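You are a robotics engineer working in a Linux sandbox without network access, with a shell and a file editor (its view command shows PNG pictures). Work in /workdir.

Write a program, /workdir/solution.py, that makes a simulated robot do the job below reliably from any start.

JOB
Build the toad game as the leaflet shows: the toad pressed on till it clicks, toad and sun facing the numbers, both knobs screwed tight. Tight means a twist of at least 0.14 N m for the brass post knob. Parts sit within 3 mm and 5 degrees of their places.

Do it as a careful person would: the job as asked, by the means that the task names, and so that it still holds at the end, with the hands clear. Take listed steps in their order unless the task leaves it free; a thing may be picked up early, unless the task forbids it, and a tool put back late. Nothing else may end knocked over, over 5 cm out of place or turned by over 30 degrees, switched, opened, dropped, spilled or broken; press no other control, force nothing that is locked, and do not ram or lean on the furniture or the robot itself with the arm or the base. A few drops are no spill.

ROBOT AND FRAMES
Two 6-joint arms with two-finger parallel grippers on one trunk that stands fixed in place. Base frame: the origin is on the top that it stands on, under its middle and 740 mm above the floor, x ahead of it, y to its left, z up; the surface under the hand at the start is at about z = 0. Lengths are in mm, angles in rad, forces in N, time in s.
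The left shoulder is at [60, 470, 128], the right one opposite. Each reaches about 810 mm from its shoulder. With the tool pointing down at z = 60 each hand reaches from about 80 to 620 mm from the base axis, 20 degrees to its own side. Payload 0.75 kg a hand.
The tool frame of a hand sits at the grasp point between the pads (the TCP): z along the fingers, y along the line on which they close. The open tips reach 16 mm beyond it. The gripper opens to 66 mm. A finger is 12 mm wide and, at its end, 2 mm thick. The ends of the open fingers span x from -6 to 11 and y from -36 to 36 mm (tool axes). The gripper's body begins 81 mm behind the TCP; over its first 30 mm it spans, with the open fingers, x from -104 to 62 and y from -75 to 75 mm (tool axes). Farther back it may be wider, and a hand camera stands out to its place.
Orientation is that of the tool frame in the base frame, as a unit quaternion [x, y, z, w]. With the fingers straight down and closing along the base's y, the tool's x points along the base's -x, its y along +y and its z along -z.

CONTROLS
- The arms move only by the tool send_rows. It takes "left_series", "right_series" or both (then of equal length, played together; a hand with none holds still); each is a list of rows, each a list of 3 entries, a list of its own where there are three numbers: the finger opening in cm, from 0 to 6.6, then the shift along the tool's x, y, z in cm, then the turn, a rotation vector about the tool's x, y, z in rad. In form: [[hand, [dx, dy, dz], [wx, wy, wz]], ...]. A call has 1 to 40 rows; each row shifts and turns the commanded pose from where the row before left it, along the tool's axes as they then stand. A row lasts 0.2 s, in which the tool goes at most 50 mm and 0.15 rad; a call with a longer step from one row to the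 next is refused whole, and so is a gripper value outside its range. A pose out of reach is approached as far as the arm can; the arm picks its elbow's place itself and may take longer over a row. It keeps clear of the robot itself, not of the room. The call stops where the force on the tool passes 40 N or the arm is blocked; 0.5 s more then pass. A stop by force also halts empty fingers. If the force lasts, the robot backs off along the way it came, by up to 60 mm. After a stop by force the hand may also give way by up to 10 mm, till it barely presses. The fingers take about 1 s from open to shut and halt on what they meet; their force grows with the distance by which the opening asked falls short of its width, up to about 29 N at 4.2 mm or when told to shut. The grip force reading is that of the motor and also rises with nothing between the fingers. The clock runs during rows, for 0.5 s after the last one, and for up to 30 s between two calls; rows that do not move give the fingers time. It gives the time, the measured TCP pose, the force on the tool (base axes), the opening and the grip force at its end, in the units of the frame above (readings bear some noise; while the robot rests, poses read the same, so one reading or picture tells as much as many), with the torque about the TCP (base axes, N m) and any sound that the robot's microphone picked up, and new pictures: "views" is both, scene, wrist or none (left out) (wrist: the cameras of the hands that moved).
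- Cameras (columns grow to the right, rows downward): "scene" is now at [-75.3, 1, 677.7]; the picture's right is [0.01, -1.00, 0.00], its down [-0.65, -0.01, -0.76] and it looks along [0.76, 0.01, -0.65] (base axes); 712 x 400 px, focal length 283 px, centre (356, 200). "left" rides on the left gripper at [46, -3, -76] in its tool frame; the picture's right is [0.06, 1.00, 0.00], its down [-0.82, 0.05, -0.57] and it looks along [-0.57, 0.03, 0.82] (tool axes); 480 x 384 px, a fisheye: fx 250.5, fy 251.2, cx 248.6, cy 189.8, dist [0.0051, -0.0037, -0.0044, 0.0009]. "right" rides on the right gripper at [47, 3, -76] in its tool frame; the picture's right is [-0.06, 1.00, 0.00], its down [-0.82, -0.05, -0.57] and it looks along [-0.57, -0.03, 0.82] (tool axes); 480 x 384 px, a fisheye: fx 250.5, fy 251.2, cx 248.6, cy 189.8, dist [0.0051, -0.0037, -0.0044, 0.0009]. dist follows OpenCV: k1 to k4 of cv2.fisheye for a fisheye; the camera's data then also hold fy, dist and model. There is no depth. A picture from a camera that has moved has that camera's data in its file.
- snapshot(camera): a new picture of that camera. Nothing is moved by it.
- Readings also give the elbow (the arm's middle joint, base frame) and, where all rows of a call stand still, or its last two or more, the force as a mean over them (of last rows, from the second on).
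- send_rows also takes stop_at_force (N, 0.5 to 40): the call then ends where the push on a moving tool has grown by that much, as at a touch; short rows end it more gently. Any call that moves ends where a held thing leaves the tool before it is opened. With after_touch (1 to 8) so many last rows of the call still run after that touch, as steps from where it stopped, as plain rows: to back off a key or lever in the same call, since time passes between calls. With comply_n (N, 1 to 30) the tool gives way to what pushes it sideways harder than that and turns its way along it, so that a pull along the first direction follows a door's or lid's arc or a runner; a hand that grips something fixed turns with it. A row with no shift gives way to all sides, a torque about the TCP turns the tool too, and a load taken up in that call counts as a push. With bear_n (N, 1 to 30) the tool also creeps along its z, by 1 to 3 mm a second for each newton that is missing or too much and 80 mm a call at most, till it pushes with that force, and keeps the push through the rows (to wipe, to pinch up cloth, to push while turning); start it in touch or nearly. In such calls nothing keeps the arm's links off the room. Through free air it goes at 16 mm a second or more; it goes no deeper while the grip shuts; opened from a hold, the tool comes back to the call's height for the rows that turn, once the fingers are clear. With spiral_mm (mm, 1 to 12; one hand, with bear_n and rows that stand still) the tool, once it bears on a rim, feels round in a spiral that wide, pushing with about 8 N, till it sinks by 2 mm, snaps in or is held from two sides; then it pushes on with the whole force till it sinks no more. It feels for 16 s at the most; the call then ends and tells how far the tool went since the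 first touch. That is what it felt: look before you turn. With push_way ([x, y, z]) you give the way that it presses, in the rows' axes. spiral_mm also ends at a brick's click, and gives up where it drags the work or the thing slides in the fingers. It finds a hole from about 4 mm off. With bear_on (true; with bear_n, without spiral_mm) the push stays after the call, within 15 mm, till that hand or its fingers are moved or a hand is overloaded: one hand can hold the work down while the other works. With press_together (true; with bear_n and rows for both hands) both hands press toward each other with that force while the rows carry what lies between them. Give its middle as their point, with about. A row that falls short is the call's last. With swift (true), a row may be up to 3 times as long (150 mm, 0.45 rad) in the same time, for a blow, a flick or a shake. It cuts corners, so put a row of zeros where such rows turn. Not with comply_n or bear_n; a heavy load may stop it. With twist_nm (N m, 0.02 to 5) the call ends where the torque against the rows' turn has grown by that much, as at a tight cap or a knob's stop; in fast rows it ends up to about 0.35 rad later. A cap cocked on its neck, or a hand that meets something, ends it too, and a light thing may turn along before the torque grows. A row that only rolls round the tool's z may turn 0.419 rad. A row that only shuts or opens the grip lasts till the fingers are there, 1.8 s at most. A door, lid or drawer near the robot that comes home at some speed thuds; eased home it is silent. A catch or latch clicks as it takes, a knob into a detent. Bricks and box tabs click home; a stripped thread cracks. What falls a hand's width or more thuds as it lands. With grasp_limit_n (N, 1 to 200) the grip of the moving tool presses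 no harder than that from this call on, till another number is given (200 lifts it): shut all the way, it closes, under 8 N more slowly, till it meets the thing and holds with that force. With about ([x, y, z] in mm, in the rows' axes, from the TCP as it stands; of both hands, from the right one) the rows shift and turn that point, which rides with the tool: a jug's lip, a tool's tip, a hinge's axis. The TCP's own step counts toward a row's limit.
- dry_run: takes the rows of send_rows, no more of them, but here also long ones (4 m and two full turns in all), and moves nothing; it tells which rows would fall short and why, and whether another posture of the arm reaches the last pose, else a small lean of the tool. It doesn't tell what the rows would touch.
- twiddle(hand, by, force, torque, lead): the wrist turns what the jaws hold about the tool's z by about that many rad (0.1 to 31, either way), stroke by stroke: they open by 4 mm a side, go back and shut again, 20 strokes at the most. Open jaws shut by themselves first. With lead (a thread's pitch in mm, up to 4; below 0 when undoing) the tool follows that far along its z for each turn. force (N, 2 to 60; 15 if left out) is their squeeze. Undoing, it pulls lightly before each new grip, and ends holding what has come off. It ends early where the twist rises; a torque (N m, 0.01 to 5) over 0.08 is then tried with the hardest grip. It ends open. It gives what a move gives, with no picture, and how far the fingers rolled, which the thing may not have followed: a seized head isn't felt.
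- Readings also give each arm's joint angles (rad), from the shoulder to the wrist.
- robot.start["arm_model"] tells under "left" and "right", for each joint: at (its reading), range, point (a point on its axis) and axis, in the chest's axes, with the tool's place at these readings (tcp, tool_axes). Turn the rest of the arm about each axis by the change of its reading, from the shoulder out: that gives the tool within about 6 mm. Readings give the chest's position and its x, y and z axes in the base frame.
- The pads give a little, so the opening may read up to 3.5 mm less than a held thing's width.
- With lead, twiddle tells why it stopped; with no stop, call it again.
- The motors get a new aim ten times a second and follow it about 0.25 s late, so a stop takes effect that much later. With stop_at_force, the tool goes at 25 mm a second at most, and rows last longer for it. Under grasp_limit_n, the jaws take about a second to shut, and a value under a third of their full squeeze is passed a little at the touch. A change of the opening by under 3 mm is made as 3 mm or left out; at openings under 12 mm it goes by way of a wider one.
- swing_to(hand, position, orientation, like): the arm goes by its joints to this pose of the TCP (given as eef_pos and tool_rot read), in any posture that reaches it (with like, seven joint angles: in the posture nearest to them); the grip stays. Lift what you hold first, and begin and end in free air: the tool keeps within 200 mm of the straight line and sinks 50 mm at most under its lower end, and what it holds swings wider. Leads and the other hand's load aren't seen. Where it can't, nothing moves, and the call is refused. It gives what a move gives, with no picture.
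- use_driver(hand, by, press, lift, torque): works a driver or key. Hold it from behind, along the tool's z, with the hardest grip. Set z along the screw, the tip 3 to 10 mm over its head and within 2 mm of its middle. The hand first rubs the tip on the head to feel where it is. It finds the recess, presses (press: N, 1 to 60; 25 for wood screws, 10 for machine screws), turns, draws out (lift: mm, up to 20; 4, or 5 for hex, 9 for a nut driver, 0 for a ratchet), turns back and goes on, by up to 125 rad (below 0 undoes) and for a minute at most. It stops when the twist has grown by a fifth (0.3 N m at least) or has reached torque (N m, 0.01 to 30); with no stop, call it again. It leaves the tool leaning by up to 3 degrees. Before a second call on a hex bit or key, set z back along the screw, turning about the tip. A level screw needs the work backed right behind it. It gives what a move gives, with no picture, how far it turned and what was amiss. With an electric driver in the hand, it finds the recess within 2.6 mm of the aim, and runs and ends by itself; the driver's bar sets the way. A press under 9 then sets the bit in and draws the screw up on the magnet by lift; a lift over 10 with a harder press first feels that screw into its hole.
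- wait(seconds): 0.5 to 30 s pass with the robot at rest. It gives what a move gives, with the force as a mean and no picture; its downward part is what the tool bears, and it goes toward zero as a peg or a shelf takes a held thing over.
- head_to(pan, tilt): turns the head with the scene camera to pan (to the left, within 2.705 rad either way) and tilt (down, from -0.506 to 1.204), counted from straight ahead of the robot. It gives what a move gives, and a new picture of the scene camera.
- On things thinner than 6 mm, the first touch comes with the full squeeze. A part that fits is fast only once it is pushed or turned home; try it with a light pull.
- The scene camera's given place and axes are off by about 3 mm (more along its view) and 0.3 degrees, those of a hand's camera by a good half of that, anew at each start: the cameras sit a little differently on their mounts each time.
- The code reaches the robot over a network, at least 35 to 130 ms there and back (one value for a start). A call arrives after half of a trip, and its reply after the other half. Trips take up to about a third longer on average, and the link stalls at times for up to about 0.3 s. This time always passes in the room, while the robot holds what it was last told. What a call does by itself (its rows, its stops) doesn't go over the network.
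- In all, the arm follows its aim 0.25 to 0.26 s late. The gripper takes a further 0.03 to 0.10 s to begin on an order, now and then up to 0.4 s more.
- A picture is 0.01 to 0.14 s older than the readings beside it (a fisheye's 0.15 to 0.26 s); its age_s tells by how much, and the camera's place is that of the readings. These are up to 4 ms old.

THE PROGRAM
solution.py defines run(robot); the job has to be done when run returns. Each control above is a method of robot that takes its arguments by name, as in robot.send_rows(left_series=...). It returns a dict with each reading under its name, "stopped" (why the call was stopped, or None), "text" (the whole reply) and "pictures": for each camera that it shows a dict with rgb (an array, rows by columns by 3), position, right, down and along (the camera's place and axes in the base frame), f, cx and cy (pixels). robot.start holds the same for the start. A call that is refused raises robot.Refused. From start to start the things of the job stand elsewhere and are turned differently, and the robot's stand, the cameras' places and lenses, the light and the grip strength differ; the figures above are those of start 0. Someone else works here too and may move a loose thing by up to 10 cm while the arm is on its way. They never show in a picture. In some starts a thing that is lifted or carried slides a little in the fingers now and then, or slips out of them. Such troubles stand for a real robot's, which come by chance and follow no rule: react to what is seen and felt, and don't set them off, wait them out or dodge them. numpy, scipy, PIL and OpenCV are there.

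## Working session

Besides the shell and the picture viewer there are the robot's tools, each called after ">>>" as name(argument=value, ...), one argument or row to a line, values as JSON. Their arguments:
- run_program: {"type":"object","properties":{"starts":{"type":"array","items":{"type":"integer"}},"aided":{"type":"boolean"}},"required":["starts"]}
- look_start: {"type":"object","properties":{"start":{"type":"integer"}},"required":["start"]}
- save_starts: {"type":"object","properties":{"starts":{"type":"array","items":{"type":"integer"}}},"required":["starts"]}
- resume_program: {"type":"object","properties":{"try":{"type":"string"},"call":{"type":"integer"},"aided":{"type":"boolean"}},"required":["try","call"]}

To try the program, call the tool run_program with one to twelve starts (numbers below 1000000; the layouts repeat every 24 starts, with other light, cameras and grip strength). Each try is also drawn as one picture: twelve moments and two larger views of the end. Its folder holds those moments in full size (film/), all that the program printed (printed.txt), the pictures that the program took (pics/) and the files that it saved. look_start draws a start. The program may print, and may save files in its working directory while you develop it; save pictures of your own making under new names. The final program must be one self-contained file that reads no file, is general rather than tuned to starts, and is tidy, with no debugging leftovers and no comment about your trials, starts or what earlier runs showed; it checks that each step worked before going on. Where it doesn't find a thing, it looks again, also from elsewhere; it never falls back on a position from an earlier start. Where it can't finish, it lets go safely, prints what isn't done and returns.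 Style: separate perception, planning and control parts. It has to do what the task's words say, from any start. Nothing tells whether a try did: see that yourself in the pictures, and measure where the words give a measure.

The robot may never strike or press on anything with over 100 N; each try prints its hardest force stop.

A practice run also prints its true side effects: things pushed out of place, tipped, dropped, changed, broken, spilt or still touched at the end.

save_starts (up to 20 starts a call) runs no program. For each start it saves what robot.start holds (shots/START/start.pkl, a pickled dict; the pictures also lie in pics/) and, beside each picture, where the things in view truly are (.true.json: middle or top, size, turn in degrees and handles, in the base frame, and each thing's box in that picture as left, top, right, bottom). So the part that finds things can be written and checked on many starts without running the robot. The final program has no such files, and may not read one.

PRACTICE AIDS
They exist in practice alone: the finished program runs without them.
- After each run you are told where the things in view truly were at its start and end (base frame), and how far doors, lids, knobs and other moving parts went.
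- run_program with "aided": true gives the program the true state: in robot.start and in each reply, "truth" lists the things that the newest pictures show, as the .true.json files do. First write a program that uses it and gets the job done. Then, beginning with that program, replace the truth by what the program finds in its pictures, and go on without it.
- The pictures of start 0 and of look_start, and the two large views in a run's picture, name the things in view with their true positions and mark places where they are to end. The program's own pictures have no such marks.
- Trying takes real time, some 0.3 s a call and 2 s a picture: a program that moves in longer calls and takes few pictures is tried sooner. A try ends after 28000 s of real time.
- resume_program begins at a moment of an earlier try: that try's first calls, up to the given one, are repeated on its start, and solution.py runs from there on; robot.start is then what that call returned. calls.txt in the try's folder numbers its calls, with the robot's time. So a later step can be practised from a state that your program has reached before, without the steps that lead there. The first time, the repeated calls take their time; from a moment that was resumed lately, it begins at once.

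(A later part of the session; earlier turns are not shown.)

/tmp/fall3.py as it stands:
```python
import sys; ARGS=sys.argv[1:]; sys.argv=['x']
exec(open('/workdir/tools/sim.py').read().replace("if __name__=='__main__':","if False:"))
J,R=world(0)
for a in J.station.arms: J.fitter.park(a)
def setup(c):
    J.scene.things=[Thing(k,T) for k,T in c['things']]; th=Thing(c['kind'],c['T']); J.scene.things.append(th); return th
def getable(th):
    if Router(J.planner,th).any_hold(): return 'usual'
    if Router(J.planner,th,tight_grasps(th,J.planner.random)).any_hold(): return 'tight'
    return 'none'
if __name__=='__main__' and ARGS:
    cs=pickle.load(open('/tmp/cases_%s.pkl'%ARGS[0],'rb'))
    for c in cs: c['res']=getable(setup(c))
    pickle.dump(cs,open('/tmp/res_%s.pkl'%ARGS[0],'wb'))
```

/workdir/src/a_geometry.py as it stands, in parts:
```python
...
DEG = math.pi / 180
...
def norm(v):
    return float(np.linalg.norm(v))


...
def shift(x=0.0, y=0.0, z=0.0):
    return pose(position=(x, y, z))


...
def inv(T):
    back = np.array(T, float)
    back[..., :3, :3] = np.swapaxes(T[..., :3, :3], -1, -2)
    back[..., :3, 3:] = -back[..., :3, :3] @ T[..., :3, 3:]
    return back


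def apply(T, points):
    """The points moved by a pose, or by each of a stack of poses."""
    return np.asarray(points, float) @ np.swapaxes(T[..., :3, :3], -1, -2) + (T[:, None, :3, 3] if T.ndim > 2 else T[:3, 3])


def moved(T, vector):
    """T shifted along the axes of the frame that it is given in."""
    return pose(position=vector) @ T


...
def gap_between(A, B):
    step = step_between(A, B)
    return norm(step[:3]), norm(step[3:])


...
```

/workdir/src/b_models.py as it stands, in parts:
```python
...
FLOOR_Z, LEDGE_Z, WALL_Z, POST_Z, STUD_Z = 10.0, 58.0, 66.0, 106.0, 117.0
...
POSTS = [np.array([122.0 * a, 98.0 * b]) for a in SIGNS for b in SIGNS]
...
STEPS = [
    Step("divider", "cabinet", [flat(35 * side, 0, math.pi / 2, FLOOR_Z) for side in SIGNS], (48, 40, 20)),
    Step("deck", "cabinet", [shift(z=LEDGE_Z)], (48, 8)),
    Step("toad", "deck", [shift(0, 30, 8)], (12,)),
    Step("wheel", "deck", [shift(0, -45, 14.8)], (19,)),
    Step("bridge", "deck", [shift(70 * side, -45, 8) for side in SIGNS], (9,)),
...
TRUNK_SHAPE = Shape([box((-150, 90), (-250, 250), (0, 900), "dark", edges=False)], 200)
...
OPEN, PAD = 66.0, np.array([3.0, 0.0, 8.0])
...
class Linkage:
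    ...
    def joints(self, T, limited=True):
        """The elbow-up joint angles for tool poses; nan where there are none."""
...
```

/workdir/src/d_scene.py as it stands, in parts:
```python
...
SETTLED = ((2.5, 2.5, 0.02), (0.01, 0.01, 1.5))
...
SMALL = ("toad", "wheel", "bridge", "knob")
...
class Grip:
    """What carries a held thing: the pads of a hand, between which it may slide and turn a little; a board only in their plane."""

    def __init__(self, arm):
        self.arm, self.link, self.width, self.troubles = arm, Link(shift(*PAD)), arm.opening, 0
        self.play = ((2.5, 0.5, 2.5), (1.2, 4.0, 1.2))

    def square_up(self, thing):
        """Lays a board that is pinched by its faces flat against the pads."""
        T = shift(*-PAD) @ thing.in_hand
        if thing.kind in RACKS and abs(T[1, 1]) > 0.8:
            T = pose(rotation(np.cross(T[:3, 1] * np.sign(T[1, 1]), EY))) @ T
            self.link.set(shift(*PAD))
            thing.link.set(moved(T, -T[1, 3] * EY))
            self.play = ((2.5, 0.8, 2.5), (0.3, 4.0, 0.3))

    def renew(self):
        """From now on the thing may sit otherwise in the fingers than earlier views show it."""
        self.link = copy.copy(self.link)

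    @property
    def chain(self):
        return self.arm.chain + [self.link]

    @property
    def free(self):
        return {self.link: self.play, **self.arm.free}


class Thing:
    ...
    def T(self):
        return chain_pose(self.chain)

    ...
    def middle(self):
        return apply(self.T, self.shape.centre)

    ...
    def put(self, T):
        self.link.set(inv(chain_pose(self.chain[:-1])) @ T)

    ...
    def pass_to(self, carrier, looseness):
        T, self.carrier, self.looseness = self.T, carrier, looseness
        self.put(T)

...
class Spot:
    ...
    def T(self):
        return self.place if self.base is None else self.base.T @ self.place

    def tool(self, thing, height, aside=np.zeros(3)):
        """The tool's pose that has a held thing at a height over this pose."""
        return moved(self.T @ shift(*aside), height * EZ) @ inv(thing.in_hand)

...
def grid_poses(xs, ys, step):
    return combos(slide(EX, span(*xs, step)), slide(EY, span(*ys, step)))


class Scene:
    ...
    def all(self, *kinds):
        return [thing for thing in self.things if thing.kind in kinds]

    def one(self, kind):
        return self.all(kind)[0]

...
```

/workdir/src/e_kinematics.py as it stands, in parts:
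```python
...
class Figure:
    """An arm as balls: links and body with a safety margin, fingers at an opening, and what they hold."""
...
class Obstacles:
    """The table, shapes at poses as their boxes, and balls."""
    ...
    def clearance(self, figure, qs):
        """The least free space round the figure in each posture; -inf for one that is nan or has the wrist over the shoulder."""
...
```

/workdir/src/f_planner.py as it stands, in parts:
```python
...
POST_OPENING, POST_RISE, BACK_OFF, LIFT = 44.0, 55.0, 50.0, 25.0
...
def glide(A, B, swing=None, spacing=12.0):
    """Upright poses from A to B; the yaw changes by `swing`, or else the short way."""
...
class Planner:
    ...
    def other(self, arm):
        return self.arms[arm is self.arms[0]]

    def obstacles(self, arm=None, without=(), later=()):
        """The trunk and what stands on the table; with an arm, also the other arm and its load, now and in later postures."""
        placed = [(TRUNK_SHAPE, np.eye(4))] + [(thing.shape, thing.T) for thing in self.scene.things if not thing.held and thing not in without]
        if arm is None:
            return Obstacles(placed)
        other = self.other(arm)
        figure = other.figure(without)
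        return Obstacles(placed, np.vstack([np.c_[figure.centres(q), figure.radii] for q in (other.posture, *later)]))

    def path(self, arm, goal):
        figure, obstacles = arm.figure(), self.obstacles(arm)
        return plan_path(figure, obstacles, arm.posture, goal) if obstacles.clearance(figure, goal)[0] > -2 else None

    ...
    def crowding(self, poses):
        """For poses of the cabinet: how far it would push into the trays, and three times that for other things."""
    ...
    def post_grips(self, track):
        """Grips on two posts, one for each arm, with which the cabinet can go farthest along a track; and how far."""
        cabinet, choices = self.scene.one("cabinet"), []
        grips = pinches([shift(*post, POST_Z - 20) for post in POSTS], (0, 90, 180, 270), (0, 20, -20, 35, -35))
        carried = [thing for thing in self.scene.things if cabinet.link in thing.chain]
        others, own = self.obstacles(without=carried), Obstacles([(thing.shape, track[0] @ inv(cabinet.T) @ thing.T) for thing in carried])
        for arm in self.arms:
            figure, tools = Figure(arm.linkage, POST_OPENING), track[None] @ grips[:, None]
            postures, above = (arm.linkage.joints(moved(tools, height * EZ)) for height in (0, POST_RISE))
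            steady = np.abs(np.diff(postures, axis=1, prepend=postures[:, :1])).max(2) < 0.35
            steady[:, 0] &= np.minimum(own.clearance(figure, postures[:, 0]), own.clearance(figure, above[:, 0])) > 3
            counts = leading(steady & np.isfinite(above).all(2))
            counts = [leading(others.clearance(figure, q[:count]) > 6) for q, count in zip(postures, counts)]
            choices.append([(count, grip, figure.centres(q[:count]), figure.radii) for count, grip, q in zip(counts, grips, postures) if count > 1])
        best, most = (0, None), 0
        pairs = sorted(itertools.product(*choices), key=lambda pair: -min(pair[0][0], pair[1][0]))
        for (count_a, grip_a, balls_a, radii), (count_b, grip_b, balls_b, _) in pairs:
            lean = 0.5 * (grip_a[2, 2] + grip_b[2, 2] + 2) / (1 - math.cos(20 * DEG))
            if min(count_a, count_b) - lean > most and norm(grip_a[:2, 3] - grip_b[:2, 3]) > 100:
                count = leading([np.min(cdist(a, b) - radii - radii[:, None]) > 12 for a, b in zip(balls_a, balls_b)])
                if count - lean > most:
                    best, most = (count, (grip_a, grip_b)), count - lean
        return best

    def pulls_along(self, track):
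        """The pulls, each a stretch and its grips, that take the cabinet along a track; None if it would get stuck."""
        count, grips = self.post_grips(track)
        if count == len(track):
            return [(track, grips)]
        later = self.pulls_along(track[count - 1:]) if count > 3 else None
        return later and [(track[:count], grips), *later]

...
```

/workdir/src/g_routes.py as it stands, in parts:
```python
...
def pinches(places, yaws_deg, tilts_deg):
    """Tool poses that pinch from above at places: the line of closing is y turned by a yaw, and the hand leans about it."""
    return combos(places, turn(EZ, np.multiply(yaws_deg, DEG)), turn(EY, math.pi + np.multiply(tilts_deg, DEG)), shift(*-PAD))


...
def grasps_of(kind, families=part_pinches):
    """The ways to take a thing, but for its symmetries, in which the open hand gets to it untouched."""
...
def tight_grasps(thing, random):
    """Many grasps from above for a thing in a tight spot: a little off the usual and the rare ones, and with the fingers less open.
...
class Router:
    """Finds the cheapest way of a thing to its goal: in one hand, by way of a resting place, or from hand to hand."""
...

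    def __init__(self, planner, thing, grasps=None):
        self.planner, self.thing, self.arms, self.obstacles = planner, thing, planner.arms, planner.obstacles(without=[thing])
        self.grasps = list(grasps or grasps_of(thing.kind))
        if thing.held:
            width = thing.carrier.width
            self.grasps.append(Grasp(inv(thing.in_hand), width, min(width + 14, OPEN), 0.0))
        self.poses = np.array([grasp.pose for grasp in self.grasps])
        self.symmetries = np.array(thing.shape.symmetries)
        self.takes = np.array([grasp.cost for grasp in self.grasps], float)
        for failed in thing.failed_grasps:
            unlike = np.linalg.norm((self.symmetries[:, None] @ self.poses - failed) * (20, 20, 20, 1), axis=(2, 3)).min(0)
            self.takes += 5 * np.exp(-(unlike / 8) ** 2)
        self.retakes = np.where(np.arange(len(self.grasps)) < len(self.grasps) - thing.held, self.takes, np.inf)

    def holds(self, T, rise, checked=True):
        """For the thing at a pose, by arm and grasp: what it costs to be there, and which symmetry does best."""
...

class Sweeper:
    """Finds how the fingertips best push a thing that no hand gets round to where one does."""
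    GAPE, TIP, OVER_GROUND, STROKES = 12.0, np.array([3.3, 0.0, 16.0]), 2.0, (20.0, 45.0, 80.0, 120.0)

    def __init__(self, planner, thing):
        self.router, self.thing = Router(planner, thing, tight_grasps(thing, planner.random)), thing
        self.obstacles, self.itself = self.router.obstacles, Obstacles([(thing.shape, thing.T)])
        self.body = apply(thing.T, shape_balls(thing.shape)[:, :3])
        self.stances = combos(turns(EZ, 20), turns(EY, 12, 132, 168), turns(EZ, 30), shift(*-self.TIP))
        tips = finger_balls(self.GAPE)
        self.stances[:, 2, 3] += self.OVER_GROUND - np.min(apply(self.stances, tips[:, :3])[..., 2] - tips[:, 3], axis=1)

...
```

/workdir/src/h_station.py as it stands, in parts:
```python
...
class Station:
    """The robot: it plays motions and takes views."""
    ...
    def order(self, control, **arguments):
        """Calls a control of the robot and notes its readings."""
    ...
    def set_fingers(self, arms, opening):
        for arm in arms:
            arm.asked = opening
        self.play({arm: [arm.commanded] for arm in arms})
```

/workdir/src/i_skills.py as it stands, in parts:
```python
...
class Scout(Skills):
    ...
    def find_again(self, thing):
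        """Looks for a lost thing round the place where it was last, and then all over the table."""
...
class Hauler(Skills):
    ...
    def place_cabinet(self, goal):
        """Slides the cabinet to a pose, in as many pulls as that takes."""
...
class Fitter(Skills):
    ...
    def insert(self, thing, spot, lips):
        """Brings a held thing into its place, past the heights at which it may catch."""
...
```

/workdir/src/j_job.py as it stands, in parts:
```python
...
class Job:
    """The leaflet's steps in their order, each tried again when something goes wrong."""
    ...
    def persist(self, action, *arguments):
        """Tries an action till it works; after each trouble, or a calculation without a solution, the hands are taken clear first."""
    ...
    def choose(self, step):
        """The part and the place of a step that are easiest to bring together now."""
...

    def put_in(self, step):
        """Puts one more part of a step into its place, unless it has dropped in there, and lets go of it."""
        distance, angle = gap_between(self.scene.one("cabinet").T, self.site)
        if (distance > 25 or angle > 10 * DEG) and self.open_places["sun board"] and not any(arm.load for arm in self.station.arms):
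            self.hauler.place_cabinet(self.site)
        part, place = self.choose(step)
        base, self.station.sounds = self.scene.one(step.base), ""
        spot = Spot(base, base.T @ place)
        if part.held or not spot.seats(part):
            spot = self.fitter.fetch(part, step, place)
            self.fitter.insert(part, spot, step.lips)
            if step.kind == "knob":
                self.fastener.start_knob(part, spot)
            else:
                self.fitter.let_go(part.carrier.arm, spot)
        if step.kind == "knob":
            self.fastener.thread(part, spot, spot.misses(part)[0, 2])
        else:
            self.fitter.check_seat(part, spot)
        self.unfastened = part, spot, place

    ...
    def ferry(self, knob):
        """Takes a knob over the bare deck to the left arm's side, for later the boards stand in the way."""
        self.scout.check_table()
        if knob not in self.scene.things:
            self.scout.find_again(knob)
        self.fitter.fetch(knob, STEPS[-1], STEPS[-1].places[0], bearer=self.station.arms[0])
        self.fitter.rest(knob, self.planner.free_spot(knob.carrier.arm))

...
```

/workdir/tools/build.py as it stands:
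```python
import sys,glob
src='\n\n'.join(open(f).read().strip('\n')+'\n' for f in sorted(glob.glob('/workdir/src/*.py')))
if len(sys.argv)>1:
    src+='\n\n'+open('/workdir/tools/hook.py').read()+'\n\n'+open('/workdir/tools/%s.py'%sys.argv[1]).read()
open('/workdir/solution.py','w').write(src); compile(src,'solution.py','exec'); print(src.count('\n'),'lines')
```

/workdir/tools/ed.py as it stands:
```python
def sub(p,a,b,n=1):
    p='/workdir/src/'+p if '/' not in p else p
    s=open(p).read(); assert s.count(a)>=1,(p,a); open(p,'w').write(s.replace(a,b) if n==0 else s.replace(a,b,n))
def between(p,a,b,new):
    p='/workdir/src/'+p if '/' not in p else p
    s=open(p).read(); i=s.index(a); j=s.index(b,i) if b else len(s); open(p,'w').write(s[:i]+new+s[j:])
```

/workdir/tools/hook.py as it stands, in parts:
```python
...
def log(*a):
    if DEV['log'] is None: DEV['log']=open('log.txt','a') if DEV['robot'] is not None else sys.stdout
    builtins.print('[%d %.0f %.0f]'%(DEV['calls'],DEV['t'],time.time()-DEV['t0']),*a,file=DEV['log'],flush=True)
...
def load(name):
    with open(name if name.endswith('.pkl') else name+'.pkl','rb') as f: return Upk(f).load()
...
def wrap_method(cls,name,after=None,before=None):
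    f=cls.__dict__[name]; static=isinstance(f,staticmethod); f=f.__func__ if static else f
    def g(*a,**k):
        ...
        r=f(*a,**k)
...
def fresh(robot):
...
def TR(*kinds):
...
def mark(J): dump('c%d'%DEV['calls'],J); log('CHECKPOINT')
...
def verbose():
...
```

```bash
cd /workdir; cat > /tmp/e2.py <<'E'
import sys; sys.path.insert(0,'/workdir/tools')
from ed import *
between('g_routes.py','class Sweeper:',None,'''def berth(planner, thing, home):
    """Where the cabinet best stands while a thing is taken: at its home, or slid aside if there it keeps the hands off."""
    cabinet = planner.scene.one("cabinet")

    def usable(grasps, obstacles):
        costs = Router(planner, thing, grasps, obstacles).holds(thing.T, LIFT)[0].min(0) if grasps else ()
        return [grasp for grasp, cost in zip(grasps, costs) if cost < math.inf]

    def around(T):
        return planner.obstacles(without=[thing], slid=T @ inv(cabinet.T))

    if thing.on_cabinet or usable(grasps_of(thing.kind), around(home)):
        return home
    aside = [thing, *(other for other in planner.scene.things if other.on_cabinet)]
    grasps = usable(tight_grasps(thing, planner.random), planner.obstacles(without=aside))
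    least, crowded = math.log(1 + len(usable(grasps, around(home)))) + 1.2, max(planner.crowding(cabinet.T[None])[0], 6)
    goals = [T for T in grid_poses((-45, 90), (-45, 45), 15) @ home if planner.crowding(glide(cabinet.T, T)).max() <= crowded]
    merits = [math.log(1 + len(usable(grasps, around(T)))) - gap_between(home, T)[0] / 120 for T in goals]
    better = (goals[k] for k in np.argsort(merits)[::-1][:6] if merits[k] > least)
    return next((T for T in better if planner.pulls_along(glide(cabinet.T, T))), home)
''')
sub('g_routes.py','''    def __init__(self, planner, thing, grasps=None):
        self.planner, self.thing, self.arms, self.obstacles = planner, thing, planner.arms, planner.obstacles(without=[thing])
        self.grasps = list(grasps or grasps_of(thing.kind))''','''    def __init__(self, planner, thing, grasps=None, obstacles=None):
        self.planner, self.thing, self.arms = planner, thing, planner.arms
        self.grasps, self.obstacles = list(grasps or grasps_of(thing.kind)), obstacles or planner.obstacles(without=[thing])''')
sub('f_planner.py','''    def obstacles(self, arm=None, without=(), later=()):
        """The trunk and what stands on the table; with an arm, also the other arm and its load, now and in later postures."""
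        placed = [(TRUNK_SHAPE, np.eye(4))] + [(thing.shape, thing.T) for thing in self.scene.things if not thing.held and thing not in without]
''','''    def obstacles(self, arm=None, without=(), later=(), slid=np.eye(4)):
        """The trunk and what stands on the table, the cabinet as if slid; with an arm, also the other arm and its load, now and in later postures."""
        things = [thing for thing in self.scene.things if not thing.held and thing not in without]
        placed = [(TRUNK_SHAPE, np.eye(4))] + [(thing.shape, slid @ thing.T if thing.on_cabinet else thing.T) for thing in things]
''')
sub('f_planner.py','if cabinet.link in thing.chain]','if thing.on_cabinet]')
sub('d_scene.py','''    @property
    def in_hand(self):''','''    @property
    def on_cabinet(self):
        """Whether it goes along when the cabinet slides."""
        return self.kind == "cabinet" or isinstance(self.carrier, Thing) and self.carrier.on_cabinet

    @property
    def in_hand(self):''')
sub('j_job.py','''    def put_in(self, step):
        """Puts one more part of a step into its place, unless it has dropped in there, and lets go of it."""
        distance, angle = gap_between(self.scene.one("cabinet").T, self.site)
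        if (distance > 25 or angle > 10 * DEG) and self.open_places["sun board"] and not any(arm.load for arm in self.station.arms):
            self.hauler.place_cabinet(self.site)
        part, place = self.choose(step)
''','''    def make_way(self, part):
        """Slides the cabinet back if it is astray and still without boards, or aside if it keeps the hands from a part."""
        cabinet = self.scene.one("cabinet")
        distance, angle = gap_between(cabinet.T, self.site)
        astray = (distance > 25 or angle > 10 * DEG) and self.open_places["sun board"]
        if not any(arm.load for arm in self.station.arms):
            self.hauler.place_cabinet(berth(self.planner, part, self.site if astray else cabinet.T))

    def put_in(self, step):
        """Puts one more part of a step into its place, unless it has dropped in there, and lets go of it."""
        part, place = self.choose(step)
        self.make_way(part)
''')
sub('j_job.py','''            self.scout.find_again(knob)
''','''            self.scout.find_again(knob)
        self.make_way(knob)
''')
E
python3 /tmp/e2.py; cat > /tmp/fall9.py <<'E'
import sys; A=sys.argv[1:]; sys.argv=['x']
exec(open('/tmp/fall3.py').read())
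cs=[c for c in pickle.load(open('/tmp/res2_%s.pkl'%A[0],'rb')) if c['res']=='none' and (c['kind'] in SMALL or c['kind']=='divider' and c['n'] in (8,19))]
for c in cs:
    th=setup(c); cab=J.scene.one('cabinet'); t0=time.time(); T0=cab.T
    for t in J.scene.things:
        if t is not cab and np.all(np.abs(apply(inv(cab.T),t.middle)[:2])<(135,111)): t.pass_to(cab,SETTLED)
    g=berth(J.planner,th,T0); t1=time.time()-t0; cab.put(g)
    builtins.print(c['kind'],c['n'],np.round(th.middle),np.round(th.middle[:2]-T0[:2,3]),len(J.scene.things),sum(t.on_cabinet for t in J.scene.things),'->',np.round(g[:2,3]-T0[:2,3]),getable(th),'%.0f s'%t1,flush=True)
E
(timeout 560 python3 /tmp/fall9.py 0 >/tmp/o1 2>&1 & timeout 560 python3 /tmp/fall9.py 13 > /tmp/o2 2>&1; wait); sort /tmp/o1 /tmp/o2
```

```text
bridge 0 [586.  15.   7.] [156.   4.] 16 7 -> [0. 0.] none 2 s
bridge 13 [569.  32.   7.] [139.  76.] 16 7 -> [0. 0.] none 1 s
bridge 15 [574.   8.   7.] [144. -47.] 16 7 -> [0. 0.] none 1 s
bridge 15 [577. 139.   7.] [147.  85.] 16 6 -> [-15. -30.] tight 2 s
bridge 15 [581. 124.   7.] [151.  70.] 16 6 -> [-15. -30.] tight 10 s
bridge 23 [223.  21.   7.] [-207.   62.] 16 7 -> [0. 0.] none 1 s
bridge 23 [265.  34.   7.] [-165.   75.] 16 7 -> [0. 0.] none 1 s
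bridge 23 [637.  70.   7.] [207. 111.] 16 7 -> [-15. -30.] tight 1 s
bridge 6 [567.  75.   7.] [137.  15.] 16 7 -> [0. 0.] none 3 s
bridge 6 [603. 100.   7.] [173.  40.] 16 7 -> [-15.  15.] tight 2 s
divider 19 [ 262. -133.    3.] [-168.  -91.] 15 2 -> [0. 0.] none 2 s
divider 19 [403. 114.   3.] [-27. 156.] 15 2 -> [ 90. -15.] tight 3 s
divider 19 [599. 141.   8.] [169. 183.] 15 1 -> [0. 0.] none 1 s
divider 8 [ 342. -162.    3.] [ -88. -117.] 15 3 -> [0. 0.] none 0 s
divider 8 [253. -37.   3.] [-177.    8.] 15 2 -> [ 45. -30.] tight 8 s
divider 8 [317.  85.   3.] [-113.  130.] 15 2 -> [ 75. -45.] tight 7 s
divider 8 [488.  85.   3.] [ 58. 130.] 15 2 -> [0. 0.] none 0 s
divider 8 [490.  87.   3.] [ 60. 132.] 15 3 -> [0. 0.] none 0 s
knob 0 [586. -64.  13.] [156. -75.] 16 4 -> [-30.  30.] usual 1 s
knob 10 [294. 115.  13.] [-136.   66.] 16 11 -> [0. 0.] none 1 s
knob 10 [421. 198.  13.] [ -9. 148.] 16 4 -> [0. 0.] tight 2 s
knob 13 [563. -97.   9.] [133. -52.] 16 4 -> [0. 0.] none 9 s
knob 15 [296. -50.   9.] [-134. -105.] 16 12 -> [0. 0.] none 18 s
knob 17 [ 276. -193.   13.] [-154. -143.] 16 11 -> [0. 0.] none 1 s
knob 19 [ 593. -112.   13.] [163. -70.] 15 4 -> [-15. -30.] usual 2 s
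knob 19 [ 596. -145.    9.] [ 166. -103.] 15 4 -> [-15.  30.] usual 13 s
knob 19 [291.  49.  13.] [-139.   91.] 15 10 -> [0. 0.] none 4 s
knob 2 [ 295. -174.    9.] [-175. -131.] 16 12 -> [0. 0.] none 1 s
knob 2 [346.  70.  13.] [-124.  113.] 16 11 -> [0. 0.] none 5 s
knob 21 [292. -75.   9.] [-138.  -88.] 16 12 -> [0. 0.] none 74 s
knob 23 [286. 138.  13.] [-143.  180.] 16 11 -> [0. 0.] none 0 s
toad 0 [589. -33.  20.] [159. -44.] 16 4 -> [-30. -30.] tight 5 s
```

```bash
cd /workdir; cat > /tmp/fall10.py <<'E'
import sys; A=sys.argv[1:]; sys.argv=['x']
exec(open('/tmp/fall3.py').read())
cs=[c for f in (0,13) for c in pickle.load(open('/tmp/res2_%d.pkl'%f,'rb')) if c['res']=='none' and c['kind']=='knob' and c['n'] in (15,19,21) and c['T'][0,3]<400]
for c in cs:
    th=setup(c); cab=J.scene.one('cabinet'); T0=cab.T
    for t in J.scene.things:
        if t is not cab and np.all(np.abs(apply(inv(cab.T),t.middle)[:2])<(135,111)): t.pass_to(cab,SETTLED)
    for dx in (30,60,90):
        tr=glide(T0,moved(T0,(dx,0,0))); n,g=J.planner.post_grips(tr); builtins.print(c['n'],dx,len(tr),n,g and [P(x) for x in g],'crowd',J.planner.crowding(tr).max())
    own=Obstacles([(t.shape,t.T) for t in J.scene.things if t.on_cabinet])
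    grips = pinches([shift(*post, POST_Z - 20) for post in POSTS], (0, 90, 180, 270), (0, 20, -20, 35, -35))
    for arm in J.station.arms:
        q=arm.linkage.joints(T0@grips); cl=own.clearance(Figure(arm.linkage,POST_OPENING),q); builtins.print(np.round(cl.reshape(4,-1)).clip(-99))
E
python3 /tmp/fall10.py
```

```text
15 30 4 0 None crowd 0.0
15 60 6 0 None crowd 0.0
15 90 9 0 None crowd 0.0
[[ -6.  -6. -22.  -6. -23.  -7.  -6.  -6.  -6.  -9.  -6. -24.  -5. -39.  -5.  -5.  -7.  -5.  -5.  -6.]
 [ -6.  -6. -99.  -6. -99.  10.  10. -99.  -5. -99.  -6. -99.  -5. -99.  -5.  10. -99.  10. -99.  -9.]
 [-99. -24. -99. -39. -99. -99.  -6. -99.  -6. -99. -99. -99. -22. -99. -23. -99. -99. -99. -99.  -6.]
 [-99. -99. -99. -99. -99. -99. -99. -99. -99. -99. -99. -99. -99. -99. -99. -99. -99. -99. -99. -99.]]
[[-99. -99. -99. -99. -99. -99. -99. -99. -99. -99. -99. -99. -99. -99. -99. -99. -99. -99. -99. -99.]
 [-99. -99. -99. -99. -99. -99. -99. -99. -99. -99. -99. -99. -99. -99. -99. -99. -99. -99. -99. -99.]
 [ -6. -24.  -5. -99.  -5.  -7.  -6.  -6.  -6.  -9.  -6.  -6. -22.  -6. -99.  -5.  -7.  -5.  -5.  -6.]
 [-99. -99. -99. -99.  -5. -99.  10. -99.  -5. -99. -99.  -6. -99.  -6. -99. -99. -99.  10. -99.  -9.]]
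19 30 4 0 None crowd 0.0
19 60 6 0 None crowd 0.0
19 90 9 0 None crowd 0.0
[[ -6.  -6. -22.  -6. -23.  -7.  -6.  -6.  -6.  -9.  -6. -24.  -5. -99.  -5.  -5.  -7.  -5.  -5.  -6.]
 [-99.  -6. -99.  -6. -99. -99.  10. -99.  -5. -99. -99. -99.  -5. -99.  -5. -99. -99.  10. -99.  -9.]
 [-99. -99. -99. -99. -99. -99. -99. -99. -99. -99. -99. -99. -99. -99. -99. -99. -99. -99. -99. -99.]
 [-99. -99. -99. -99. -99. -99. -99. -99. -99. -99. -99. -99. -99. -99. -99. -99. -99. -99. -99. -99.]]
[[-99. -99. -22. -99. -23. -99. -99. -99.  -6. -99. -99. -24. -99. -39. -99. -99. -99. -99. -99.  -6.]
 [-99. -99. -99. -99. -99. -99. -99. -99. -99. -99. -99. -99. -99. -99. -99. -99. -99. -99. -99. -99.]
 [ -6. -24.  -5. -39.  -5.  -7.  -6.  -6.  -6.  -9.  -6.  -6. -22.  -6. -23.  -5.  -7.  -5.  -5.  -6.]
 [ -6. -99.  -5. -99.  -5.  10.  10. -99.  -5. -99.  -6.  -6. -99.  -6. -99.  10. -99.  10. -99.  -9.]]
21 30 4 3 ['(122.0 -92.4 92.5 | -180.0 -20.0 -90.0)', '(-122.0 -92.4 92.5 | -180.0 -20.0 -90.0)'] crowd 2.104671506519537
21 60 6 3 ['(122.0 -92.4 92.5 | -180.0 -20.0 -90.0)', '(-122.0 -92.4 92.5 | -180.0 -20.0 -90.0)'] crowd 2.116716718126014
21 90 9 3 ['(122.0 -92.4 92.5 | -180.0 -20.0 -90.0)', '(-122.0 -92.4 92.5 | -180.0 -20.0 -90.0)'] crowd 2.128761929732491
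[[ -6.  -6. -22.  -6. -23.  -7.  -6.  -6.  -6.  -9.  -6. -24.  -5. -39.  -5.  -5.  -7.  -5.  -5.  -6.]
 [-99.  -6. -99.  -6. -99. -99.  10. -99.  -5. -99. -99. -99.  -5. -99.  -5. -99. -99.  10. -99.  -9.]
 [-99. -24. -99. -39. -99. -99. -99. -99. -99. -99. -99. -99. -99. -99. -23. -99. -99. -99. -99. -99.]
 [-99. -99. -99. -99. -99. -99. -99. -99. -99. -99. -99. -99. -99. -99. -99. -99. -99. -99. -99. -99.]]
[[-99. -99. -99. -99. -23. -99. -99. -99. -99. -99. -99. -99. -99. -39. -99. -99. -99. -99. -99. -99.]
 [-99. -99. -99. -99. -99. -99. -99. -99. -99. -99. -99. -99. -99. -99. -99. -99. -99. -99. -99. -99.]
 [ -6. -24.  -5. -39.  -5.  -7.  -6.  -6.  -6.  -9.  -6.  -6. -22.  -6. -23.  -5.  -7.  -5.  -5.  -6.]
 [-99. -99.  -5. -99.  -5. -99.  10. -99.  -5. -99. -99.  -6. -99.  -6. -99. -99. -99.  10. -99.  -9.]]
```

```bash
cd /workdir; cat > tools/x_drop2.py <<'E'
verbose(); Job.ATTEMPTS=6
DROP=dict(left={},rng=None)
_follow=Station.follow
def let_fall(s,arm):
    th=arm.load; DROP['left'].pop(id(th)); print('DROP',th.kind,np.round(th.middle))
    s.set_fingers([arm],min(arm.opening+12,OPEN)); s.order('wait',seconds=1.5); s.set_fingers([arm],0); log('DROP not noticed',arm.opening)
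def follow_and_drop(s,paths,*a,**k):
    arm=list(paths)[0]; th=arm.load
    if len(paths)==1 and th is not None and th.held and th.carrier.arm is arm and id(th) in DROP['left'] and sum(o.load is not None for o in s.arms)==1:
        path=paths[arm]; d=np.r_[0,np.cumsum(np.linalg.norm(np.diff(arm.linkage.tool(path)[:,:3,3],axis=0),axis=1))]
        if d[-1]>DROP['left'][id(th)]:
            _follow(s,{arm:path[:max(2,np.searchsorted(d,DROP['left'][id(th)]))]},*a,**k); let_fall(s,arm)
        else: DROP['left'][id(th)]-=d[-1]
    return _follow(s,paths,*a,**k)
Station.follow=follow_and_drop
wrap_method(Fitter,'aim',before=lambda s,th,*a:id(th) in DROP['left'] and let_fall(s.station,th.carrier.arm))
wrap_method(Scout,'find_again',lambda r,s,th:(TR(th.kind),mark(DEV['J'])))
_berth=berth
def berth(planner,thing,home):
    T=_berth(planner,thing,home)
    if T is not home: print('BERTH',np.round(T[:2,3]-home[:2,3]))
    return T
def go_on(J):
    for step in STEPS:
        if step.kind=='toad' and J.open_places['toad'] and not any(k.middle[1]>100 for k in J.scene.all('knob')):
            knobs,shoulder=[p for p in J.parts if p.kind=='knob'],J.station.arms[1].linkage.shoulder; k=max(knobs,key=lambda knob:norm(knob.middle-shoulder))
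            try: J.persist(J.ferry,k)
            except Trouble as e: print('GIVEN UP ferry'); J.parts.remove(k); J.open_places['knob'].pop(0); J.persist(J.clear_hands)
        while J.open_places[step.kind]:
            try: J.persist(J.build_in,step)
            except Trouble as e:
                print('GIVEN UP',step.kind); J.persist(J.clear_hands)
                if step.kind=='deck': return
                loose=[p for p in J.parts if p.kind==step.kind and not p.link.pinned]; bad=[p for p in loose if p not in J.scene.things] or loose
                J.parts.remove(bad[0]); J.open_places[step.kind].pop(); J.unfastened=None
@guarded
def run(robot):
    seed=int(abs(np.sum(robot.start['left_joint angles'])*1e3+robot.start['left_eef_pos'][0]*10)); r=DROP['rng']=np.random.default_rng(seed)
    J=fresh(robot); J.persist(J.survey); J.persist(J.set_cabinet)
    for p in J.parts:
        if r.random()<(0.2 if p.kind=='deck' else 0.6): DROP['left'][id(p)]=r.uniform(70,560)
    print('drops',[(p.kind,round(DROP['left'][id(p)])) for p in J.parts if id(p) in DROP['left']])
    go_on(J); J.persist(J.clear_hands); print('calls',DEV['calls'],'t %.0f'%DEV['t'],'real %.0f'%(time.time()-DEV['t0']))
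E
(python3 tools/sim.py 4 | cut -c1-700 & python3 tools/sim.py 10 | cut -c1-700; wait); python3 tools/build.py x_drop2
```

```text
10 [430.  50.] pull14/c22 pull20/c29 divi:L !!Built in: divider. divi:L !!Built in: divider. deck:R !!Built in: deck. knob:R knob:L views1 toad:R !!The toad has clicked. !!Built in: toad. whee:R !!Built in: wheel. brid:L !!Built in: bridge. brid:L !!Built in: bridge. sun :L !!Built in: sun board. side:L !!Built in: side board. side:L side:Rh !!Built in: side board. knob:L !!The knob stands a twist of 0.30 N m. !!The knob stands a twist of 0.30 N m. !!Built in: knob. knob:R !!The knob stands a twist of 0.30 N m. !!The knob stands a twist of 0.30 N m. !!Built in: knob. | calls 775 pics 228 t 1159 cpu 68 
4 [440.  55.] pull24/c7 pull24/c3 pull13/c0 divi:L !!Built in: divider. divi:L !!Built in: divider. deck:R !!Built in: deck. knob:R knob:L toad:R !!The toad has clicked. !!Built in: toad. whee:R whee:L !!Built in: wheel. brid:L !!Built in: bridge. brid:L !!Built in: bridge. sun :L !!Built in: sun board. side:L !!Built in: side board. side:L side:Rh !!Built in: side board. knob:L !!The knob stands a twist of 0.30 N m. !!The knob stands a twist of 0.30 N m. !!Built in: knob. knob:R !!The knob stands a twist of 0.30 N m. !!The knob stands a twist of 0.30 N m. !!Built in: knob. | calls 830 pics 249 t 1247 cpu 79 
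3220 lines
```

>>> run_program(
  starts=[310,315,320,329],
  aided=true,
)

```text
start 310: the program ran to its end; ended at 2872 s after 1810 calls; force stops 0; side effects: none; picture: runs/067_start310/film.png
truly, at the start (base frame, mm): toad game cabinet middle [449.0, -47.0, 59.0], turned 100.0 degrees; cream sun board middle [398.0, 255.0, 58.0], turned 90.0 degrees; red side board middle [444.0, 255.0, 32.0], turned 90.0 degrees; red side board middle [490.0, 255.0, 32.0], turned 90.0 degrees; pale divider middle [536.0, 255.0, 28.0], turned 90.0 degrees; pale divider middle [582.0, 255.0, 28.0], turned 90.0 degrees; green deck middle [470.0, -345.0, 40.0], turned 90.0 degrees; yellow paddle wheel middle [636.0, -339.0, 16.0], turned 155.0 degrees; chrome bridge middle [635.0, 195.0, 23.0], turned 90.0 degrees; chrome bridge middle [656.0, 340.0, 22.0], turned 176.0 degrees; brass toad middle [619.0, -263.0, 34.0], turned 90.0 degrees; brass post knob middle [519.0, -500.0, 9.0], turned 62.0 degrees; brass post knob middle [631.0, -398.0, 14.0], turned 178.0 degrees
truly, at the end (base frame, mm): toad game cabinet middle [427.0, -48.0, 59.0], turned 89.0 degrees; cream sun board middle [328.0, -46.0, 119.0], turned 89.0 degrees; red side board middle [425.0, -170.0, 93.0], turned -1.0 degrees; red side board middle [430.0, 74.0, 93.0], turned 179.0 degrees; green deck middle [427.0, -47.0, 75.0], turned 89.0 degrees; yellow paddle wheel middle [473.0, -47.0, 84.0], turned -91.0 degrees; chrome bridge middle [473.0, 22.0, 84.0], turned 89.0 degrees; chrome bridge middle [471.0, -118.0, 84.0], turned 89.0 degrees; brass toad middle [401.0, -47.0, 95.0], turned 89.0 degrees; brass post knob middle [324.0, -171.0, 115.0], turned -78.0 degrees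; brass post knob middle [329.0, 78.0, 115.0], turned 47.0 degrees; grey parts tray middle [520.0, -345.0, 12.0], turned 90.0 degrees; grey parts tray middle [519.0, 255.0, 10.0], turned 90.0 degrees; toad game leaflet middle [200.0, -68.0, 133.0], turned 89.0 degrees
[75] drops [('sun board', 388), ('side board', 131), ('side board', 479), ('divider', 72), ('toad', 214), ('wheel', 510), ('knob', 224), ('bridge', 508), ('bridge', 513)]
[93] DROP divider [547. 249.  96.]
[96] Trouble: the divider slipped out of the left hand.
[198] Built in: divider.
[303] Built in: divider.
[407] Built in: deck.
[482] DROP toad [ 560. -178.  148.]
[485] Trouble: the toad slipped out of the right hand.
[610] The toad has clicked.
[610] Built in: toad.
[629] DROP wheel [479. -49. 118.]
[632] Trouble: the wheel slipped out of the right hand.
[696] Built in: wheel.
[711] DROP bridge [476.  18. 110.]
[714] Trouble: the bridge slipped out of the left hand.
[776] Built in: bridge.
[802] DROP bridge [478.  18. 102.]
[805] Trouble: the bridge slipped out of the left hand.
[1055] Built in: bridge.
[1071] DROP sun board [379.  35. 189.]
[1074] Trouble: the sun board slipped out of the left hand.
[1142] Built in: sun board.
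[1159] DROP side board [456. 192. 111.]
[1162] Trouble: the side board slipped out of the left hand.
[1201] DROP side board [434.  70. 148.]
[1204] Trouble: the side board slipped out of the left hand.
[1270] Built in: side board.
[1342] Built in: side board.
[1357] DROP knob [ 479. -326.   98.]
[1360] Trouble: the knob slipped out of the right hand.
[1532] The knob stands a twist of 0.27 N m.
[1546] The knob stands a twist of 0.31 N m.
[1551] Built in: knob.
[1792] The knob stands a twist of 0.22 N m.
[1804] The knob stands a twist of 0.30 N m.
[1809] Built in: knob.
[1810] calls 1810 t 2872 real 3980

start 315: the program ran to its end; ended at 2261 s after 1284 calls; force stops 0; side effects: none; picture: runs/067_start315/film.png
truly, at the start (base frame, mm): toad game cabinet middle [524.0, -44.0, 59.0], turned 80.0 degrees; cream sun board middle [398.0, 253.0, 58.0], turned 92.0 degrees; red side board middle [444.0, 254.0, 32.0], turned 92.0 degrees; red side board middle [490.0, 256.0, 32.0], turned 92.0 degrees; pale divider middle [536.0, 258.0, 28.0], turned 92.0 degrees; pale divider middle [582.0, 259.0, 28.0], turned 92.0 degrees; green deck middle [470.0, -345.0, 40.0], turned 90.0 degrees; yellow paddle wheel middle [636.0, -505.0, 11.0], turned -24.0 degrees; chrome bridge middle [637.0, 201.0, 23.0], turned 92.0 degrees; chrome bridge middle [633.0, 338.0, 23.0], turned 96.0 degrees; brass toad middle [619.0, -263.0, 34.0], turned 90.0 degrees; brass post knob middle [590.0, -445.0, 14.0], turned 90.0 degrees; brass post knob middle [633.0, -337.0, 14.0], turned -85.0 degrees; toad game leaflet middle [202.0, -52.0, 133.0], turned 91.0 degrees; grey parts tray middle [520.0, -345.0, 12.0], turned 90.0 degrees; grey parts tray middle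 [520.0, 257.0, 10.0], turned 92.0 degrees
truly, at the end (base frame, mm): toad game cabinet middle [426.0, -49.0, 59.0], turned 89.0 degrees; cream sun board middle [327.0, -47.0, 119.0], turned -91.0 degrees; red side board middle [427.0, 73.0, 93.0], turned 179.0 degrees; red side board middle [424.0, -171.0, 93.0], turned -1.0 degrees; pale divider middle [502.0, 244.0, 19.0], turned 92.0 degrees; green deck middle [426.0, -49.0, 79.0], turned 89.0 degrees; yellow paddle wheel middle [471.0, -51.0, 88.0], turned 90.0 degrees; chrome bridge middle [471.0, 20.0, 91.0], turned 89.0 degrees; chrome bridge middle [470.0, -119.0, 86.0], turned 89.0 degrees; brass toad middle [399.0, -49.0, 99.0], turned 89.0 degrees; brass post knob middle [323.0, -172.0, 115.0], turned -164.0 degrees; grey parts tray middle [520.0, -345.0, 12.0], turned 90.0 degrees; grey parts tray middle [516.0, 257.0, 10.0], turned 92.0 degrees
[73] drops [('sun board', 83), ('divider', 154), ('divider', 101), ('toad', 502), ('knob', 329), ('bridge', 452)]
[91] DROP divider [541. 258. 174.]
[94] Trouble: the divider slipped out of the left hand.
[123] DROP divider [575. 231.  97.]
[126] Trouble: the divider slipped out of the left hand.
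[139] Trouble: the divider lies where no hand gets at it.
[147] Trouble: the divider lies where no hand gets at it.
[155] Trouble: the divider lies where no hand gets at it.
[163] Trouble: the divider lies where no hand gets at it.
[163] GIVEN UP divider
[182] Trouble: the divider slipped out of the left hand.
[301] Built in: divider.
[374] Built in: deck.
[393] DROP knob [ 563. -128.  128.]
[396] Trouble: the knob slipped out of the right hand.
[408] Trouble: the knob lies where no hand gets at it.
[423] Trouble: the knob lies where no hand gets at it.
[430] Trouble: the knob lies where no hand gets at it.
[438] Trouble: the knob lies where no hand gets at it.
[452] Trouble: the knob lies where no hand gets at it.
[452] GIVEN UP ferry
[472] DROP toad [403. -49. 120.]
[581] The toad has clicked.
[581] Built in: toad.
[637] Built in: wheel.
[663] Trouble: the bridge sits askew in the hand.
[742] Built in: bridge.
[770] DROP bridge [480.  22. 103.]
[773] Trouble: the bridge slipped out of the left hand.
[866] Built in: bridge.
[884] DROP sun board [404. 250. 130.]
[887] Trouble: the sun board slipped out of the left hand.
[969] Built in: sun board.
[1027] Built in: side board.
[1040] Trouble: the hand did not get round the side board.
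[1128] Built in: side board.
[1266] The knob stands a twist of 0.22 N m.
[1278] The knob stands a twist of 0.25 N m.
[1283] Built in: knob.
[1284] calls 1284 t 2261 real 3096

start 320: the program ran to its end; ended at 4422 s after 2681 calls; force stops 0; side effects: none; picture: runs/067_start320/film.png
truly, at the start (base frame, mm): toad game cabinet middle [452.0, -42.0, 59.0], turned -159.0 degrees; cream sun board middle [348.0, 255.0, 58.0], turned 90.0 degrees; red side board middle [394.0, 255.0, 32.0], turned 90.0 degrees; red side board middle [440.0, 255.0, 32.0], turned 90.0 degrees; pale divider middle [486.0, 255.0, 28.0], turned 90.0 degrees; pale divider middle [532.0, 255.0, 28.0], turned 90.0 degrees; green deck middle [420.0, -345.0, 40.0], turned 90.0 degrees; yellow paddle wheel middle [585.0, -323.0, 16.0], turned 151.0 degrees; chrome bridge middle [585.0, 195.0, 23.0], turned 90.0 degrees; chrome bridge middle [628.0, 336.0, 22.0], turned -37.0 degrees; brass toad middle [569.0, -263.0, 34.0], turned 90.0 degrees; brass post knob middle [497.0, -503.0, 9.0], turned -28.0 degrees; toad game leaflet middle [163.0, -29.0, 133.0], turned 90.0 degrees; grey parts tray middle [470.0, -345.0, 12.0], turned 90.0 degrees
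truly, at the end (base frame, mm): toad game cabinet middle [422.0, -49.0, 59.0], turned 90.0 degrees; cream sun board middle [323.0, -49.0, 119.0], turned 90.0 degrees; red side board middle [422.0, -172.0, 93.0], turned -180.0 degrees; red side board middle [294.0, -491.0, 3.0], turned -29.0 degrees; pale divider middle [423.0, -85.0, 33.0], turned 0.0 degrees; green deck middle [423.0, -48.0, 75.0], turned 90.0 degrees; yellow paddle wheel middle [468.0, -48.0, 84.0], turned -90.0 degrees; chrome bridge middle [468.0, -118.0, 84.0], turned 90.0 degrees; chrome bridge middle [468.0, 22.0, 84.0], turned -90.0 degrees; brass toad middle [396.0, -48.0, 95.0], turned 90.0 degrees; brass post knob middle [321.0, -174.0, 115.0], turned 77.0 degrees; brass post knob middle [322.0, 75.0, 115.0], turned -121.0 degrees; grey parts tray middle [470.0, -345.0, 12.0], turned 90.0 degrees; grey parts tray middle [469.0, 264.0, 10.0], turned 90.0 degrees
[132] drops [('deck', 453), ('sun board', 500), ('side board', 151), ('side board', 405), ('divider', 217), ('divider', 294), ('knob', 370), ('bridge', 138)]
[151] DROP divider [497. 200. 187.]
[154] Trouble: the divider slipped out of the left hand.
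[198] DROP divider [472.  50. 198.]
[201] Trouble: the divider slipped out of the left hand.
[365] Built in: divider.
[366] BERTH [ 45. -15.]
[392] Trouble: the divider is not where it was.
[470] Trouble: the divider is not where it was.
[622] Built in: divider.
[646] DROP deck [428. -50. 134.]
[649] Trouble: the deck slipped out of the right hand.
[664] Built in: deck.
[682] DROP knob [ 506. -161.  132.]
[685] Trouble: the knob slipped out of the right hand.
[733] Trouble: the left arm finds no free path.
[736] Trouble: the left arm finds no free path.
[739] Trouble: the left arm finds no free path.
[851] The toad has clicked.
[851] Built in: toad.
[916] Built in: wheel.
[930] DROP bridge [633. 299. 126.]
[933] Trouble: the bridge slipped out of the left hand.
[994] Built in: bridge.
[1081] Built in: bridge.
[1104] DROP sun board [328. -48. 176.]
[1137] Built in: sun board.
[1161] DROP side board [428.  74. 148.]
[1164] Trouble: the side board slipped out of the left hand.
[1192] DROP side board [436. 161. 120.]
[1195] Trouble: the side board slipped out of the left hand.
[1290] Built in: side board.
[1472] Trouble: the side board did not get into a hand that can fit it.
[1648] Trouble: the side board did not get into a hand that can fit it.
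[1830] Trouble: the side board did not get into a hand that can fit it.
[2011] Trouble: the side board did not get into a hand that can fit it.
[2190] Trouble: the side board did not get into a hand that can fit it.
[2367] Trouble: the side board did not get into a hand that can fit it.
[2367] GIVEN UP side board
[2514] The knob stands a twist of 0.23 N m.
[2527] The knob stands a twist of 0.24 N m.
[2532] Built in: knob.
[2663] The knob stands a twist of 0.22 N m.
[2675] The knob stands a twist of 0.23 N m.
[2680] Built in: knob.
[2681] calls 2681 t 4422 real 5977

start 329: the program ran to its end; ended at 2870 s after 1711 calls; force stops 2, the hardest at 47 N; side effects: none; picture: runs/067_start329/film.png
truly, at the start (base frame, mm): toad game cabinet middle [566.0, -36.0, 59.0], turned 174.0 degrees; cream sun board middle [408.0, 248.0, 58.0], turned 89.0 degrees; red side board middle [454.0, 248.0, 32.0], turned 89.0 degrees; red side board middle [500.0, 248.0, 32.0], turned 89.0 degrees; pale divider middle [546.0, 247.0, 28.0], turned 89.0 degrees; pale divider middle [592.0, 247.0, 28.0], turned 89.0 degrees; green deck middle [461.0, -341.0, 40.0], turned 82.0 degrees; yellow paddle wheel middle [605.0, -360.0, 16.0], turned 82.0 degrees; chrome bridge middle [645.0, 186.0, 23.0], turned 89.0 degrees; chrome bridge middle [672.0, 302.0, 22.0], turned 44.0 degrees; brass toad middle [620.0, -279.0, 34.0], turned 82.0 degrees; brass post knob middle [567.0, -422.0, 14.0], turned -90.0 degrees; brass post knob middle [616.0, -427.0, 14.0], turned 82.0 degrees
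truly, at the end (base frame, mm): toad game cabinet middle [421.0, -65.0, 59.0], turned 90.0 degrees; cream sun board middle [322.0, -63.0, 119.0], turned 90.0 degrees; red side board middle [423.0, 57.0, 93.0], turned 180.0 degrees; red side board middle [421.0, -187.0, 93.0], turned 0.0 degrees; pale divider middle [568.0, 111.0, 10.0], turned 1.0 degrees; green deck middle [422.0, -64.0, 75.0], turned 90.0 degrees; yellow paddle wheel middle [467.0, -65.0, 84.0], turned 89.0 degrees; chrome bridge middle [468.0, 5.0, 84.0], turned 90.0 degrees; chrome bridge middle [466.0, -135.0, 84.0], turned -90.0 degrees; brass toad middle [395.0, -64.0, 95.0], turned 92.0 degrees; brass post knob middle [319.0, -189.0, 115.0], turned 18.0 degrees; brass post knob middle [321.0, 60.0, 115.0], turned 147.0 degrees; grey parts tray middle [510.0, -348.0, 12.0], turned 83.0 degrees; grey parts tray middle [532.0, 258.0, 10.0], turned 91.0 degrees
[131] drops [('sun board', 491), ('side board', 526), ('side board', 204), ('divider', 375), ('divider', 177), ('wheel', 322), ('knob', 411), ('knob', 224)]
[149] DROP divider [478.  59. 235.]
[152] Trouble: the divider slipped out of the left hand.
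[181] DROP divider [547. 131. 121.]
[184] Trouble: the divider slipped out of the left hand.
[311] Built in: divider.
[312] Trouble: the divider lies where no hand gets at it.
[325] Trouble: the divider lies where no hand gets at it.
[333] Trouble: the divider lies where no hand gets at it.
[341] Trouble: the divider lies where no hand gets at it.
[349] Trouble: the divider lies where no hand gets at it.
[357] Trouble: the divider lies where no hand gets at it.
[357] GIVEN UP divider
[438] Built in: deck.
[453] DROP knob [ 584. -318.  126.]
[456] Trouble: the knob slipped out of the right hand.
[621] Trouble: the toad did not click.
[634] Trouble: the toad did not click.
[654] Trouble: the toad did not click.
[666] The toad has clicked.
[666] Built in: toad.
[684] DROP wheel [ 545. -164.  141.]
[687] Trouble: the wheel slipped out of the right hand.
[740] Trouble: the wheel lies where no hand gets at it.
[747] BERTH [-15. -15.]
[871] Built in: wheel.
[926] Built in: bridge.
[1009] Built in: bridge.
[1025] DROP sun board [319. -67. 179.]
[1028] Trouble: the sun board slipped out of the left hand.
[1137] Built in: sun board.
[1164] DROP side board [424.  54. 136.]
[1167] Trouble: the side board slipped out of the left hand.
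[1196] DROP side board [503. 349. 156.]
[1199] Trouble: the side board slipped out of the left hand.
[1271] Built in: side board.
[1345] Built in: side board.
[1479] The knob stands a twist of 0.25 N m.
[1493] The knob stands a twist of 0.27 N m.
[1498] Built in: knob.
[1516] DROP knob [ 317. -190.  181.]
[1519] Trouble: the knob slipped out of the right hand.
[1694] The knob stands a twist of 0.27 N m.
[1705] The knob stands a twist of 0.23 N m.
[1710] Built in: knob.
[1711] calls 1711 t 2870 real 3939
```

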